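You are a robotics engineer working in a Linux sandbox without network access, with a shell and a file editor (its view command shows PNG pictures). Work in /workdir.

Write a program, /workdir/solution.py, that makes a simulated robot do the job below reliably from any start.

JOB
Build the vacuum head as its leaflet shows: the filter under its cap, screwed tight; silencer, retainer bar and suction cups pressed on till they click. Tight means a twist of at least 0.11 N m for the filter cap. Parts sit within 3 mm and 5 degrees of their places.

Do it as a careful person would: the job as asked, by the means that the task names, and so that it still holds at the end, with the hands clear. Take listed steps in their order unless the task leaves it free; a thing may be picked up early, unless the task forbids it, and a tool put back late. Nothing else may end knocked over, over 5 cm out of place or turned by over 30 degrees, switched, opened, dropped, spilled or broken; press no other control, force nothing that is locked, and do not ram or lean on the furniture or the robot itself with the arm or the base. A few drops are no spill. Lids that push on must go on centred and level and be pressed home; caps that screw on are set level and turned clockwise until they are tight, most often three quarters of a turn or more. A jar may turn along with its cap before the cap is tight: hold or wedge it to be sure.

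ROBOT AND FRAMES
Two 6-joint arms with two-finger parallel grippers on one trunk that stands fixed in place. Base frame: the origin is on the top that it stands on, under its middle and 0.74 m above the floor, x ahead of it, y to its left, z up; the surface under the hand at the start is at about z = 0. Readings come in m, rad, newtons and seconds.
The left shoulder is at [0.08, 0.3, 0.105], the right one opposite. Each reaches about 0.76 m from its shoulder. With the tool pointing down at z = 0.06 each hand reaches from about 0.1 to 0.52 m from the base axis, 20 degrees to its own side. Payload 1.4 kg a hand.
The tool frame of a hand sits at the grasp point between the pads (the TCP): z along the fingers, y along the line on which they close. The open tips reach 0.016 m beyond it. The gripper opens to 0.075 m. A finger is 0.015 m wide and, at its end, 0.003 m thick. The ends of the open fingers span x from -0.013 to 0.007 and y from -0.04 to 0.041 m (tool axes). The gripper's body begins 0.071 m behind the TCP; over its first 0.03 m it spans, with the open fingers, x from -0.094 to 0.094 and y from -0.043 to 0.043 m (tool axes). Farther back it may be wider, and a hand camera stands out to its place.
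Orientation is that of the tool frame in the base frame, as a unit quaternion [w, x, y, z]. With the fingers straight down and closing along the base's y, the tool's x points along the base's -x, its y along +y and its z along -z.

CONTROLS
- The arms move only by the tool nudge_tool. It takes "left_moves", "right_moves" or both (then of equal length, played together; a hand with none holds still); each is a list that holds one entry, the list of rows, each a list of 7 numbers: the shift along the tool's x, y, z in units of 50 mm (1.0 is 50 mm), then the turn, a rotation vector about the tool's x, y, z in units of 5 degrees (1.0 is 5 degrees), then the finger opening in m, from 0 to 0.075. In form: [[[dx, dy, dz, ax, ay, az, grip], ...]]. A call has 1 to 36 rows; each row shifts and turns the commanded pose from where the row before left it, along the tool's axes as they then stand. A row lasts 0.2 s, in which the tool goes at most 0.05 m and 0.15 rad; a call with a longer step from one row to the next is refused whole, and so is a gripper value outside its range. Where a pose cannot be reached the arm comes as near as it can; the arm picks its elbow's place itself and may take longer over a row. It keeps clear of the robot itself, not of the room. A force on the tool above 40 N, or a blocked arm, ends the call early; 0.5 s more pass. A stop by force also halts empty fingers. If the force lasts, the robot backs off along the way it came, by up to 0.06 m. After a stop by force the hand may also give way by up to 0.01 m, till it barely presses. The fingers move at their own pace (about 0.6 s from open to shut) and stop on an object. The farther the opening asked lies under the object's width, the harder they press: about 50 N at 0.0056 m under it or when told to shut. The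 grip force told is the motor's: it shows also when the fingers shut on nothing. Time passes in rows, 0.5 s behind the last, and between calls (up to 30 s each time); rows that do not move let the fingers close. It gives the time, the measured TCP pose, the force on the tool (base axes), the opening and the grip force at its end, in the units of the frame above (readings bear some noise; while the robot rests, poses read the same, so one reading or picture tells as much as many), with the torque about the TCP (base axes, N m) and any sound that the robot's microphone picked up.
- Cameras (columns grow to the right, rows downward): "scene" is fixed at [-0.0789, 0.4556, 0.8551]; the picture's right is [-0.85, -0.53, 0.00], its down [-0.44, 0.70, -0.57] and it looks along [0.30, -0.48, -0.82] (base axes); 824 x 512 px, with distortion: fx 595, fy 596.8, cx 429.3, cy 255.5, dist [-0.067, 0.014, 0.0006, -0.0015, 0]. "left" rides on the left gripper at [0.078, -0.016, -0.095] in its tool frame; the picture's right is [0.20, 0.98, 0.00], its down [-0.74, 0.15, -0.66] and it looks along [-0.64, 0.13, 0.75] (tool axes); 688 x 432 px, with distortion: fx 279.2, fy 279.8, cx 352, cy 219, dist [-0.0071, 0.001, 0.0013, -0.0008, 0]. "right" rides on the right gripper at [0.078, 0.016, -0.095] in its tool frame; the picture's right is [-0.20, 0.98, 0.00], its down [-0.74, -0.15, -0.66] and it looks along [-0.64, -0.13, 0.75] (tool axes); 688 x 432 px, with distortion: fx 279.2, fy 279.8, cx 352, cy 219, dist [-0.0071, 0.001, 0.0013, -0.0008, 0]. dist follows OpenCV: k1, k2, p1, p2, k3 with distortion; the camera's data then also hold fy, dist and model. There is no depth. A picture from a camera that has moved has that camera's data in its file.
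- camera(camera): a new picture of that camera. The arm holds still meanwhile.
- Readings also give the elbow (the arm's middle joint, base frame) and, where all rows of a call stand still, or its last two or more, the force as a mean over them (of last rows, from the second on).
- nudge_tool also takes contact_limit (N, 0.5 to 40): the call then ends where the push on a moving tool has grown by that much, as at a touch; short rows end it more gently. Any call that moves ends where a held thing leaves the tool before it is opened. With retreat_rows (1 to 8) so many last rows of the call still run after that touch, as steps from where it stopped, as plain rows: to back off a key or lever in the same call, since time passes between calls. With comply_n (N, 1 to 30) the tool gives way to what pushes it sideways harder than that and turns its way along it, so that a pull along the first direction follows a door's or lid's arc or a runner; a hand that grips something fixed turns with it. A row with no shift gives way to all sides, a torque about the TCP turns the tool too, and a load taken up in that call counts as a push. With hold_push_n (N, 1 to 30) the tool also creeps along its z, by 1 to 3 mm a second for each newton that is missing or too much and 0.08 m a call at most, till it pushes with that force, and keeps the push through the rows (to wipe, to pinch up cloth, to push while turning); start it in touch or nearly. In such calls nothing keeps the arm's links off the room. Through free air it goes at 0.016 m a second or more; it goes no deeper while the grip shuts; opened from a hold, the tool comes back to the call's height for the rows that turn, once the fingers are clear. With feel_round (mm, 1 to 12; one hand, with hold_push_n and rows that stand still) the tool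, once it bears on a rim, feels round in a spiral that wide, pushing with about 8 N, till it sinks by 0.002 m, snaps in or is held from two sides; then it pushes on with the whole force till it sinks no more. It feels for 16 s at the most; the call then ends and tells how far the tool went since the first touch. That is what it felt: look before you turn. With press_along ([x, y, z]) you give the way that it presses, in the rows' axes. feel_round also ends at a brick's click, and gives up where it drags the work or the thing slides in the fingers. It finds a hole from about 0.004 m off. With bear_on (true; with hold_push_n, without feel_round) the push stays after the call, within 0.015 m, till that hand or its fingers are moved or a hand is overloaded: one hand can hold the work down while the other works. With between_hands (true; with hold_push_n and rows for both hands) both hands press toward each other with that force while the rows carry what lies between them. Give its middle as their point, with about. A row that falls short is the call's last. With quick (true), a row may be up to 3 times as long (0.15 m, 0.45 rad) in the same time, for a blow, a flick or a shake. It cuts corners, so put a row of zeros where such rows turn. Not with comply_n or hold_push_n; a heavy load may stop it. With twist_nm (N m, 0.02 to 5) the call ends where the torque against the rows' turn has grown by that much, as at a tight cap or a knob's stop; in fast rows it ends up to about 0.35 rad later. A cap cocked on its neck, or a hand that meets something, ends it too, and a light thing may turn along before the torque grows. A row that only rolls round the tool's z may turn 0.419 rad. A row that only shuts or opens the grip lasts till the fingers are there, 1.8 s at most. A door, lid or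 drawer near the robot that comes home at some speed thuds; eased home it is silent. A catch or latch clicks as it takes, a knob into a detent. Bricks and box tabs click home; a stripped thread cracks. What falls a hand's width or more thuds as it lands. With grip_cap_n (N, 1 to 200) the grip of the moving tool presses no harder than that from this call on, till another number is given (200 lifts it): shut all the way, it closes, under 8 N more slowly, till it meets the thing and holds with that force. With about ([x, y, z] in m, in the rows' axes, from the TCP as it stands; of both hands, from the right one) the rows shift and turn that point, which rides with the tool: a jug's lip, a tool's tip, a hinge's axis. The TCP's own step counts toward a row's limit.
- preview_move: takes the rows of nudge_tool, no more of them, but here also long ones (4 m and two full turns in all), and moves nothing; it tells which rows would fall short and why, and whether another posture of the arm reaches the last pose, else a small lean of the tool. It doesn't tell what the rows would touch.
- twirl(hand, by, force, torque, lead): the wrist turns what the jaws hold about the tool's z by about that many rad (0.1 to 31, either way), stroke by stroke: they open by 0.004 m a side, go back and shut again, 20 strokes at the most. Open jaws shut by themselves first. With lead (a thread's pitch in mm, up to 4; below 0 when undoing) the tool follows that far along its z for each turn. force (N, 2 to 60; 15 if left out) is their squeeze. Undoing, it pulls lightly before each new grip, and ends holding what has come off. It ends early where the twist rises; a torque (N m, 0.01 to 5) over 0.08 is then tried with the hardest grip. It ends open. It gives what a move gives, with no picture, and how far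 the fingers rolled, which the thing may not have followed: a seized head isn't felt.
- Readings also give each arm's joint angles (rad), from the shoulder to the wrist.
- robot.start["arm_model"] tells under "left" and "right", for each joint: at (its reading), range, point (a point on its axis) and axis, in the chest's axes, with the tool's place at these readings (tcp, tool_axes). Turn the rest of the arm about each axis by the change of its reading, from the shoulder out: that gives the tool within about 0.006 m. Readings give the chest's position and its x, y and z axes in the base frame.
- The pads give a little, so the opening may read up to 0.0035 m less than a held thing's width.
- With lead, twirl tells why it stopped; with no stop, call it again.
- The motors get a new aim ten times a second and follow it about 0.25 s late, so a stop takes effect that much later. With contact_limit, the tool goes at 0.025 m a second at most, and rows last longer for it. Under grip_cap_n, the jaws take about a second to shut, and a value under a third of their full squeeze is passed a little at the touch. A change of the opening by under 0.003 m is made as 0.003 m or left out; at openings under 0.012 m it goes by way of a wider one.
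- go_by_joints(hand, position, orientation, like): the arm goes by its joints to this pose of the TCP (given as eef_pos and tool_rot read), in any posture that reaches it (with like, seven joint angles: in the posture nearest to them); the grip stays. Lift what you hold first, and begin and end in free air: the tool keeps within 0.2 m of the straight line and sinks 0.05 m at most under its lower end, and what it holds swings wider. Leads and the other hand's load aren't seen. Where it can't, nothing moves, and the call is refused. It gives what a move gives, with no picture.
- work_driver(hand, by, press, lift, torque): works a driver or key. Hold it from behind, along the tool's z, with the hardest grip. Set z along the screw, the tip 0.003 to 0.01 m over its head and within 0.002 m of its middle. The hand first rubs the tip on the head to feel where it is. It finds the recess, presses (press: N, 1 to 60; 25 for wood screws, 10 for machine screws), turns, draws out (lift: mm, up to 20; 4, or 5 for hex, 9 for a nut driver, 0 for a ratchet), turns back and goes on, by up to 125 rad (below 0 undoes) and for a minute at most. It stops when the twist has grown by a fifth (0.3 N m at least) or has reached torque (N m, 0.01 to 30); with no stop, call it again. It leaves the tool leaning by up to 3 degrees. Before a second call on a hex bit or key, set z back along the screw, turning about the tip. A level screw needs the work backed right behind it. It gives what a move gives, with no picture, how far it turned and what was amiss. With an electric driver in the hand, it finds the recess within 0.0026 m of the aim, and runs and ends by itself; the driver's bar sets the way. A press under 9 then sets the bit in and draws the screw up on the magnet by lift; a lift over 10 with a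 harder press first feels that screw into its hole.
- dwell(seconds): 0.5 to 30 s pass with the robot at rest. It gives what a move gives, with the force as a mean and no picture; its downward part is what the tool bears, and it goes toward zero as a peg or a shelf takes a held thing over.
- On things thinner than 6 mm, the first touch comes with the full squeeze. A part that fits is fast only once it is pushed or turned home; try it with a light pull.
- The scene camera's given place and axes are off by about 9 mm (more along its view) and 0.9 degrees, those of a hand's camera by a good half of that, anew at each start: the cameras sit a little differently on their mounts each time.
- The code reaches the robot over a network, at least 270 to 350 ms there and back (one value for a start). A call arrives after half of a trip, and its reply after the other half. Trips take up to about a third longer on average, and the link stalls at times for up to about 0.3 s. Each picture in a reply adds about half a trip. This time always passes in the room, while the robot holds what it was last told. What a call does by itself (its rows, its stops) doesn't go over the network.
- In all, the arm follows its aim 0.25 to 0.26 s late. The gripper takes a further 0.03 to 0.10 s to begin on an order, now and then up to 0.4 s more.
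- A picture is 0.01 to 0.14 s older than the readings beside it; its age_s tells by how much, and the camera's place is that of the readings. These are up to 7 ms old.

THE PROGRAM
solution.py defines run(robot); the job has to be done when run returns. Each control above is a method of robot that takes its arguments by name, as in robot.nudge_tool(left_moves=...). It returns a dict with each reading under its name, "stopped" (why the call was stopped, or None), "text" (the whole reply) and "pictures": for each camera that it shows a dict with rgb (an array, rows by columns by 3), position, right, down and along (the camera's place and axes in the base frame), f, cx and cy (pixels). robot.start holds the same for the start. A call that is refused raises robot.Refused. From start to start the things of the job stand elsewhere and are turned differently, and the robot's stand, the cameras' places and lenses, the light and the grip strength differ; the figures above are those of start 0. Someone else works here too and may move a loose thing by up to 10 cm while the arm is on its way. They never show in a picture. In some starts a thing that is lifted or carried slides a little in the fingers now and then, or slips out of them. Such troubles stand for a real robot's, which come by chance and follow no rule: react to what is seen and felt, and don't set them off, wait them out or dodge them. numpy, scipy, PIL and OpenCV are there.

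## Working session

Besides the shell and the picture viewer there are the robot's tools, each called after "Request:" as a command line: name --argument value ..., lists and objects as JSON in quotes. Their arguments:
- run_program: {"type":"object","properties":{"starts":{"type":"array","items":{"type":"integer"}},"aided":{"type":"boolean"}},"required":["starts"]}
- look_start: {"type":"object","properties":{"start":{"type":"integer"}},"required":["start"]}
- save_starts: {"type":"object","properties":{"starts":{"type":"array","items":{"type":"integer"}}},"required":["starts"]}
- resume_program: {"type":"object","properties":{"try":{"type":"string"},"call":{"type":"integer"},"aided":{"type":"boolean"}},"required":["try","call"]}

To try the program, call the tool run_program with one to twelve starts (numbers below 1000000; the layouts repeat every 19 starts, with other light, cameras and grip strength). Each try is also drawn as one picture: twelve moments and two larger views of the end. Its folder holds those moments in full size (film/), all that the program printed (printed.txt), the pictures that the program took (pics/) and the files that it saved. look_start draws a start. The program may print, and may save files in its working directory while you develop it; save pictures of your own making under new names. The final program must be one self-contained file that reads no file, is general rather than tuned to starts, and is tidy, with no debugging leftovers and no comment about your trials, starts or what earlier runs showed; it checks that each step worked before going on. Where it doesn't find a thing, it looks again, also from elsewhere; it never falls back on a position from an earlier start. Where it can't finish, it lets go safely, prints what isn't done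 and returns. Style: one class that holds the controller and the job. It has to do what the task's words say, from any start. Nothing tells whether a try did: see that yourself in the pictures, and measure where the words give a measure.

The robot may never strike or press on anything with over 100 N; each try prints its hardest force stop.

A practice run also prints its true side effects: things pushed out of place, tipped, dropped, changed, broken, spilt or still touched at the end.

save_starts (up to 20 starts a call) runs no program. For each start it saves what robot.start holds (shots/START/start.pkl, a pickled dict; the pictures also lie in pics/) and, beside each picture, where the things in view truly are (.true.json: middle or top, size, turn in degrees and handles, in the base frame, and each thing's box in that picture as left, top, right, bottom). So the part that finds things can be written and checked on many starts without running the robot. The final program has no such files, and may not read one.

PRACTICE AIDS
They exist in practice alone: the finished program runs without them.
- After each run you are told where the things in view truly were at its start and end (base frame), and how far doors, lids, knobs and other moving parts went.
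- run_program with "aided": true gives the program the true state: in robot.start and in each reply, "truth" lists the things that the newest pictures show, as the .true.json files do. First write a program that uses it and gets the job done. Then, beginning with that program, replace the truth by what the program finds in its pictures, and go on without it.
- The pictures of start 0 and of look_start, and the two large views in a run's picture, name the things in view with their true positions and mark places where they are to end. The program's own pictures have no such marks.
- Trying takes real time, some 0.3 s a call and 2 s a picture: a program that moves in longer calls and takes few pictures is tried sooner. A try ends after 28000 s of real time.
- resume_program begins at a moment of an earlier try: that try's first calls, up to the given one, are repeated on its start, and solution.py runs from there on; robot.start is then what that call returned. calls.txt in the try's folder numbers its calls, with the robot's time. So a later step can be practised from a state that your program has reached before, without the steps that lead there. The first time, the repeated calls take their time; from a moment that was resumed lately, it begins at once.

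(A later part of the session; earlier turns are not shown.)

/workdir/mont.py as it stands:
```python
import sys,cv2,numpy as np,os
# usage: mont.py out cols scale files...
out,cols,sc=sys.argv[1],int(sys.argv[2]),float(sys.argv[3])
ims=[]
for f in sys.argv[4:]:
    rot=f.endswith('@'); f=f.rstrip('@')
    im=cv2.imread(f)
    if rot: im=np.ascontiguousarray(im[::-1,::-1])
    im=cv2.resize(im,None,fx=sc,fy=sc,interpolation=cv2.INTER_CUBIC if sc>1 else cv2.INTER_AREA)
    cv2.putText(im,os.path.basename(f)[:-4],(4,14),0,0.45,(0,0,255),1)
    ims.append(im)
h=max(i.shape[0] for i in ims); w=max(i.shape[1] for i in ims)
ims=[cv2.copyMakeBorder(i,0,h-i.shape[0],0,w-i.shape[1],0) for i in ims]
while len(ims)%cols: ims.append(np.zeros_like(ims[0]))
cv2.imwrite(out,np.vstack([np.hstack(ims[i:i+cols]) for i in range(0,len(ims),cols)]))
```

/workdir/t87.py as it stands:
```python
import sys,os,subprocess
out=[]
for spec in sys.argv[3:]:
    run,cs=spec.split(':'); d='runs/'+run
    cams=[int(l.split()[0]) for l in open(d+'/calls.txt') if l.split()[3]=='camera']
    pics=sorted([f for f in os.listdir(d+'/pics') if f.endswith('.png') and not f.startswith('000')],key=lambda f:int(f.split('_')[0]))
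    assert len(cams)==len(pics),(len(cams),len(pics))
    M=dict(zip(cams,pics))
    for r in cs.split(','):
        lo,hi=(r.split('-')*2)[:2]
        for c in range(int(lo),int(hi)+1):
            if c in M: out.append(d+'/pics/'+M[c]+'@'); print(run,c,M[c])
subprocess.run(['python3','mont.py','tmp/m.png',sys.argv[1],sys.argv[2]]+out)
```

View /workdir/tmp/m.png

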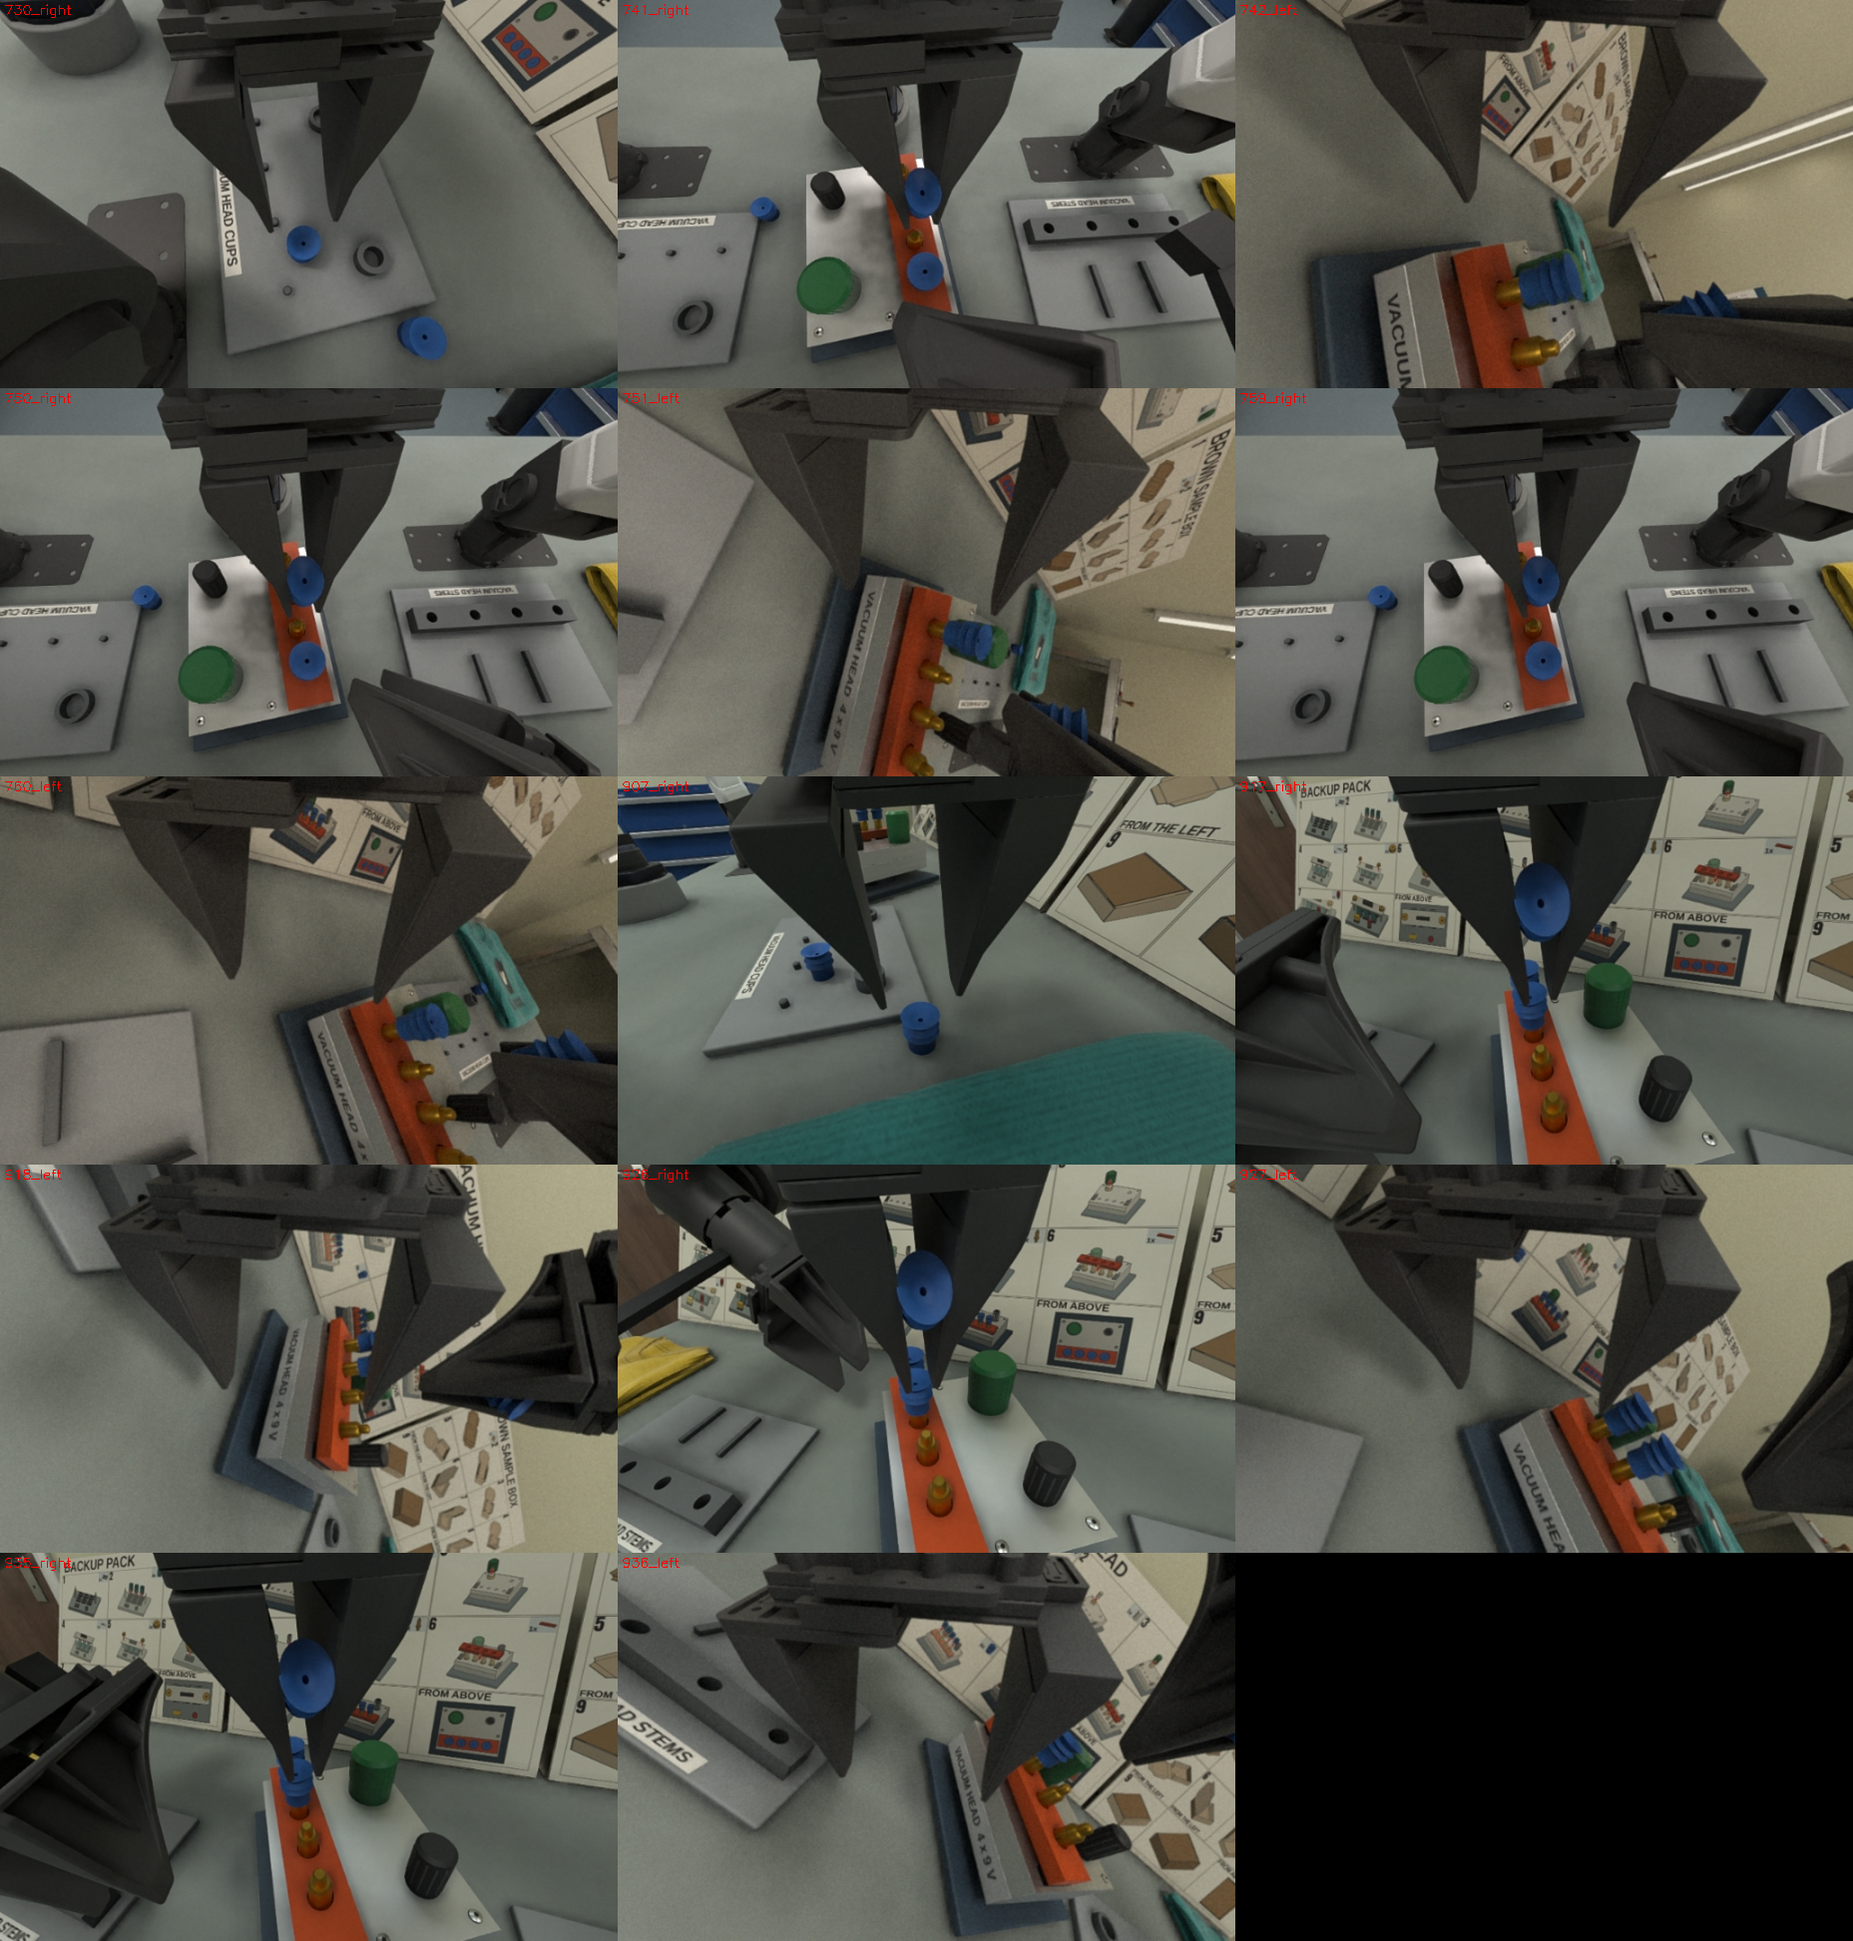

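```bash
cd /workdir && python3 t87.py 3 0.9 046_start303:866,943,1023,1096,916-930; sed -n '862,878p;938,950p' runs/046_start303/calls.txt | tr '\n' ';'
```

```text
046_start303 866 926_right.png
046_start303 943 1004_right.png
046_start303 1023 1086_right.png
046_start303 1096 1160_right.png
046_start303 918 979_right.png
046_start303 921 982_right.png
046_start303 924 985_right.png
046_start303 927 988_right.png
046_start303 930 991_right.png
862 1756.3 s nudge_tool;863 1757.5 s nudge_tool;864 1758.6 s preview_move;865 1764.8 s nudge_tool;866 1765.2 s camera;867 1766.4 s nudge_tool;868 1768.2 s nudge_tool;869 1770.6 s nudge_tool;870 1772.5 s nudge_tool;871 1775.2 s preview_move;872 1777.1 s nudge_tool;873 1778.3 s nudge_tool;874 1778.7 s preview_move;875 1782.8 s nudge_tool;876 1784.0 s nudge_tool;877 1784.3 s preview_move;878 1787.2 s nudge_tool;938 1877.4 s nudge_tool;939 1877.7 s camera;940 1909.5 s nudge_tool;941 1909.8 s preview_move;942 1912.7 s nudge_tool;943 1913.0 s camera;944 1914.6 s nudge_tool;945 1916.0 s nudge_tool;946 1917.2 s nudge_tool;947 1918.9 s nudge_tool;948 1919.2 s preview_move;949 1923.9 s nudge_tool;950 1925.1 s nudge_tool;
```

View /workdir/tmp/m.png

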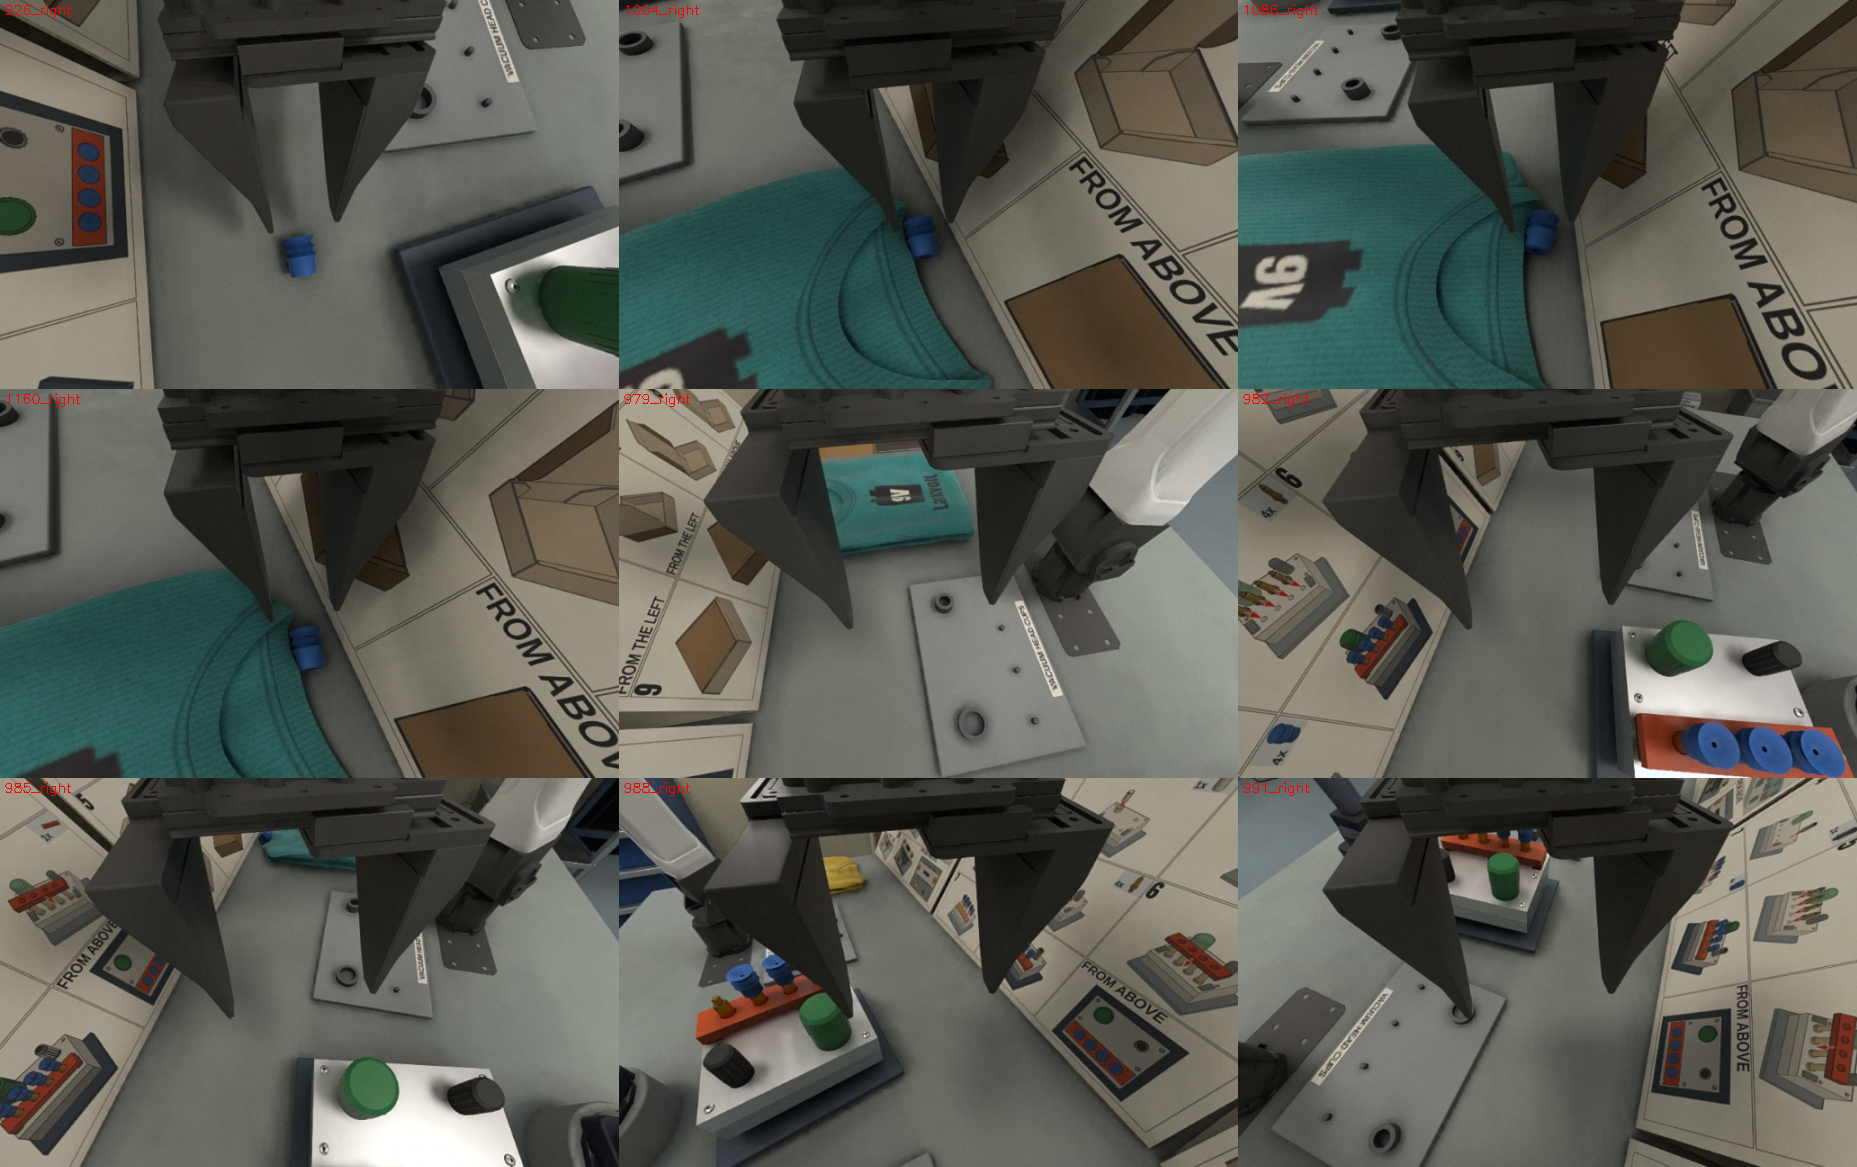

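```bash
cd /workdir && cmp solution.py runs/046_start304/solution.py && cmp solution.py runs/045_start285/solution.py && echo same; python3 - <<'E'
import glob,os,cv2,numpy as np
ims=[]
for d in sorted(glob.glob('runs/04[56]_start*')):
    pics=sorted([f for f in os.listdir(d+'/pics') if f.endswith('.png')],key=lambda f:int(f.split('_')[0]))[-2:]
    best=None
    for f in pics:
        im=cv2.imread(d+'/pics/'+f)[::-1,::-1].copy(); b,g,r=[im[...,k].astype(int) for k in range(3)]
        m=((r>1.7*g)&(r>2.2*b)&(r>70)).astype(np.uint8); n,lab,st,c=cv2.connectedComponentsWithStats(cv2.dilate(m,np.ones((15,15))))
        if n>1:
            k=1+st[1:,4].argmax()
            if best is None or st[k,4]>best[0]: best=(st[k,4],im,c[k])
    im=best[1] if best else im; x,y=best[2] if best else (344,216)
    x=int(np.clip(x,150,538)); y=int(np.clip(y,130,302)); t=cv2.resize(im[y-130:y+130,x-150:x+150],None,fx=1.25,fy=1.25,interpolation=cv2.INTER_CUBIC)
    cv2.putText(t,d[-3:],(4,18),0,0.6,(0,0,255),2); ims.append(t)
cv2.imwrite('tmp/m.png',np.vstack([np.hstack(ims[i:i+5]) for i in range(0,20,5)]))
E
```

```text
same
```

View /workdir/tmp/m.png

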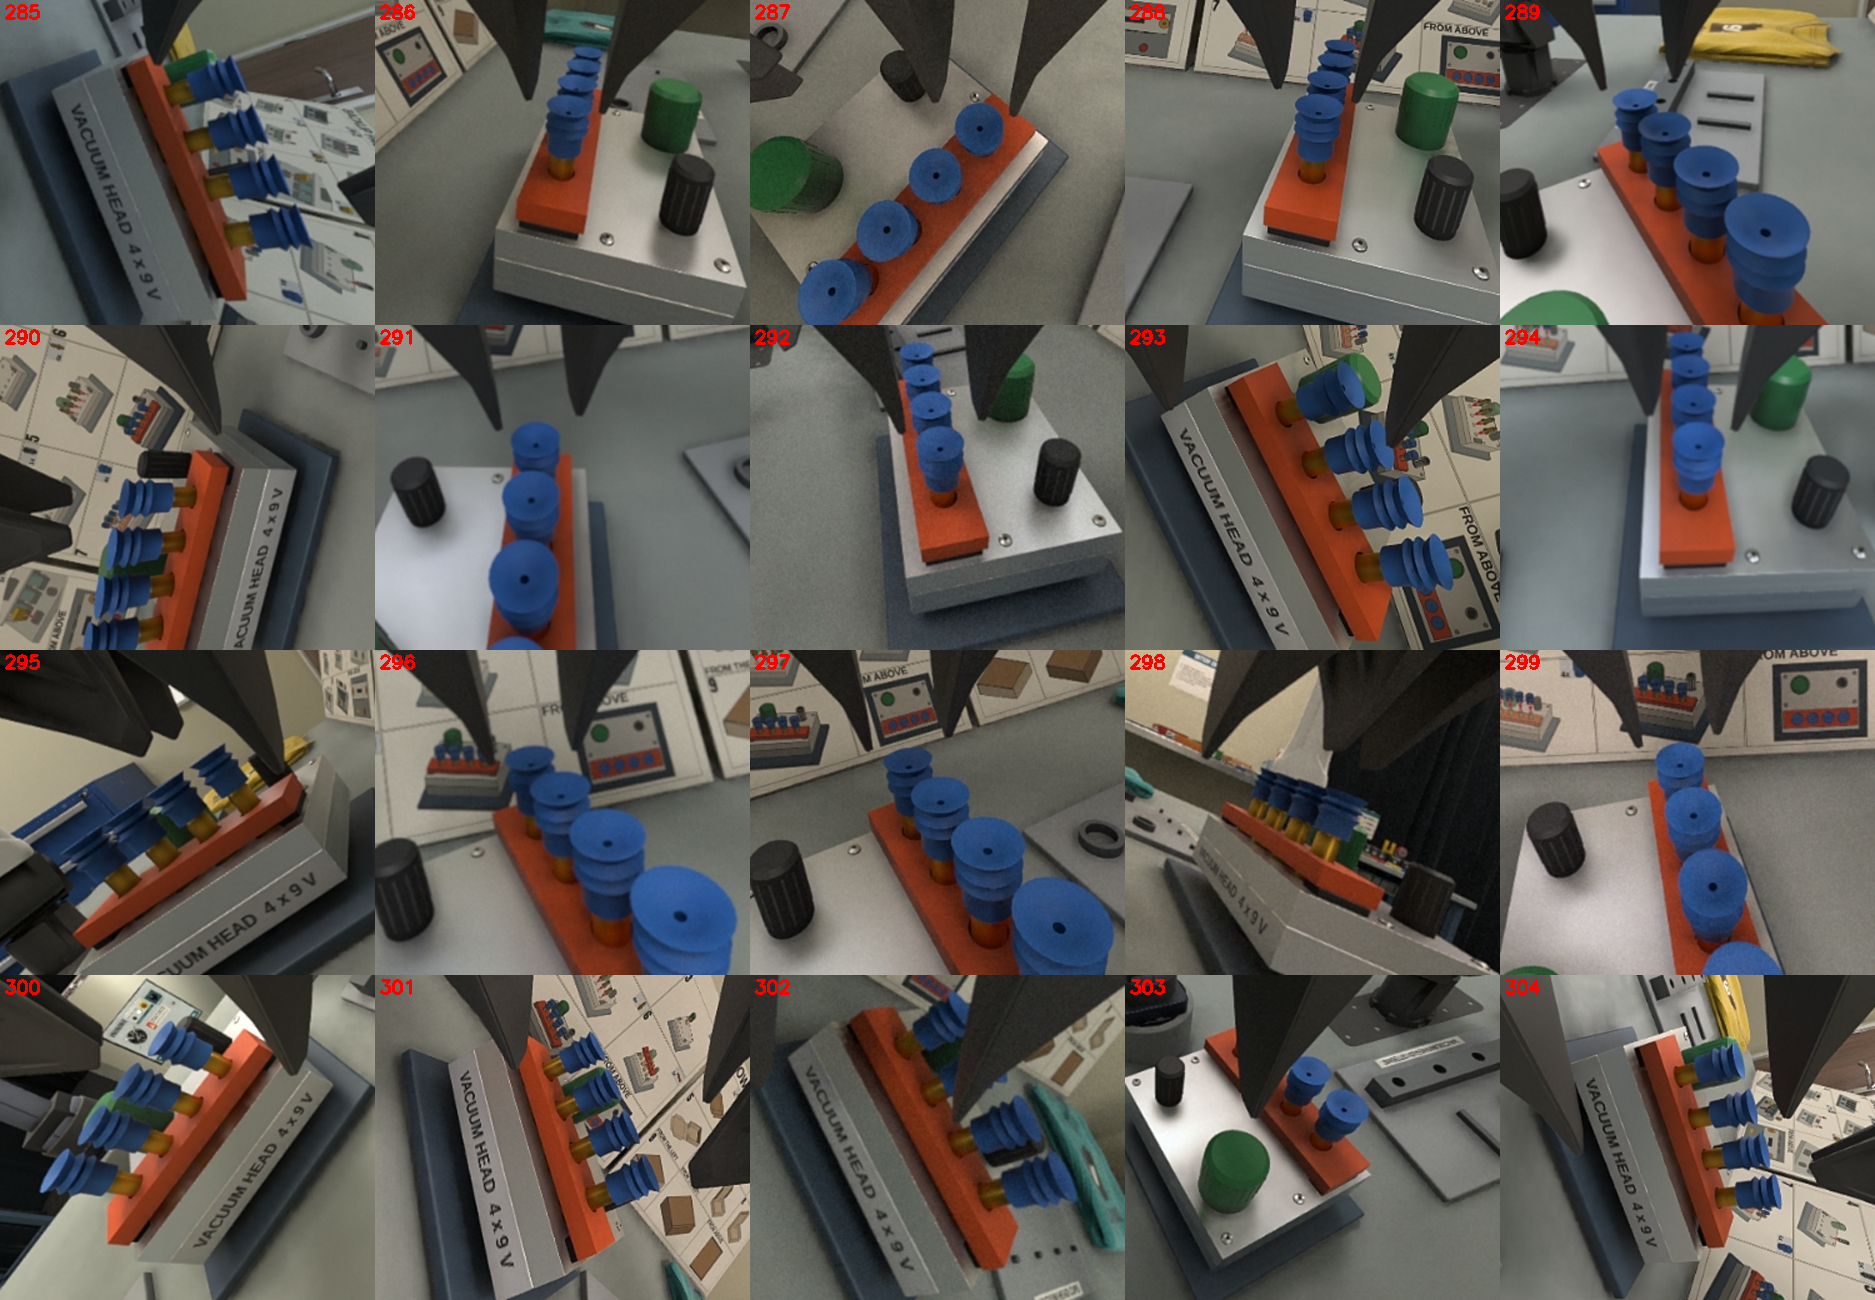

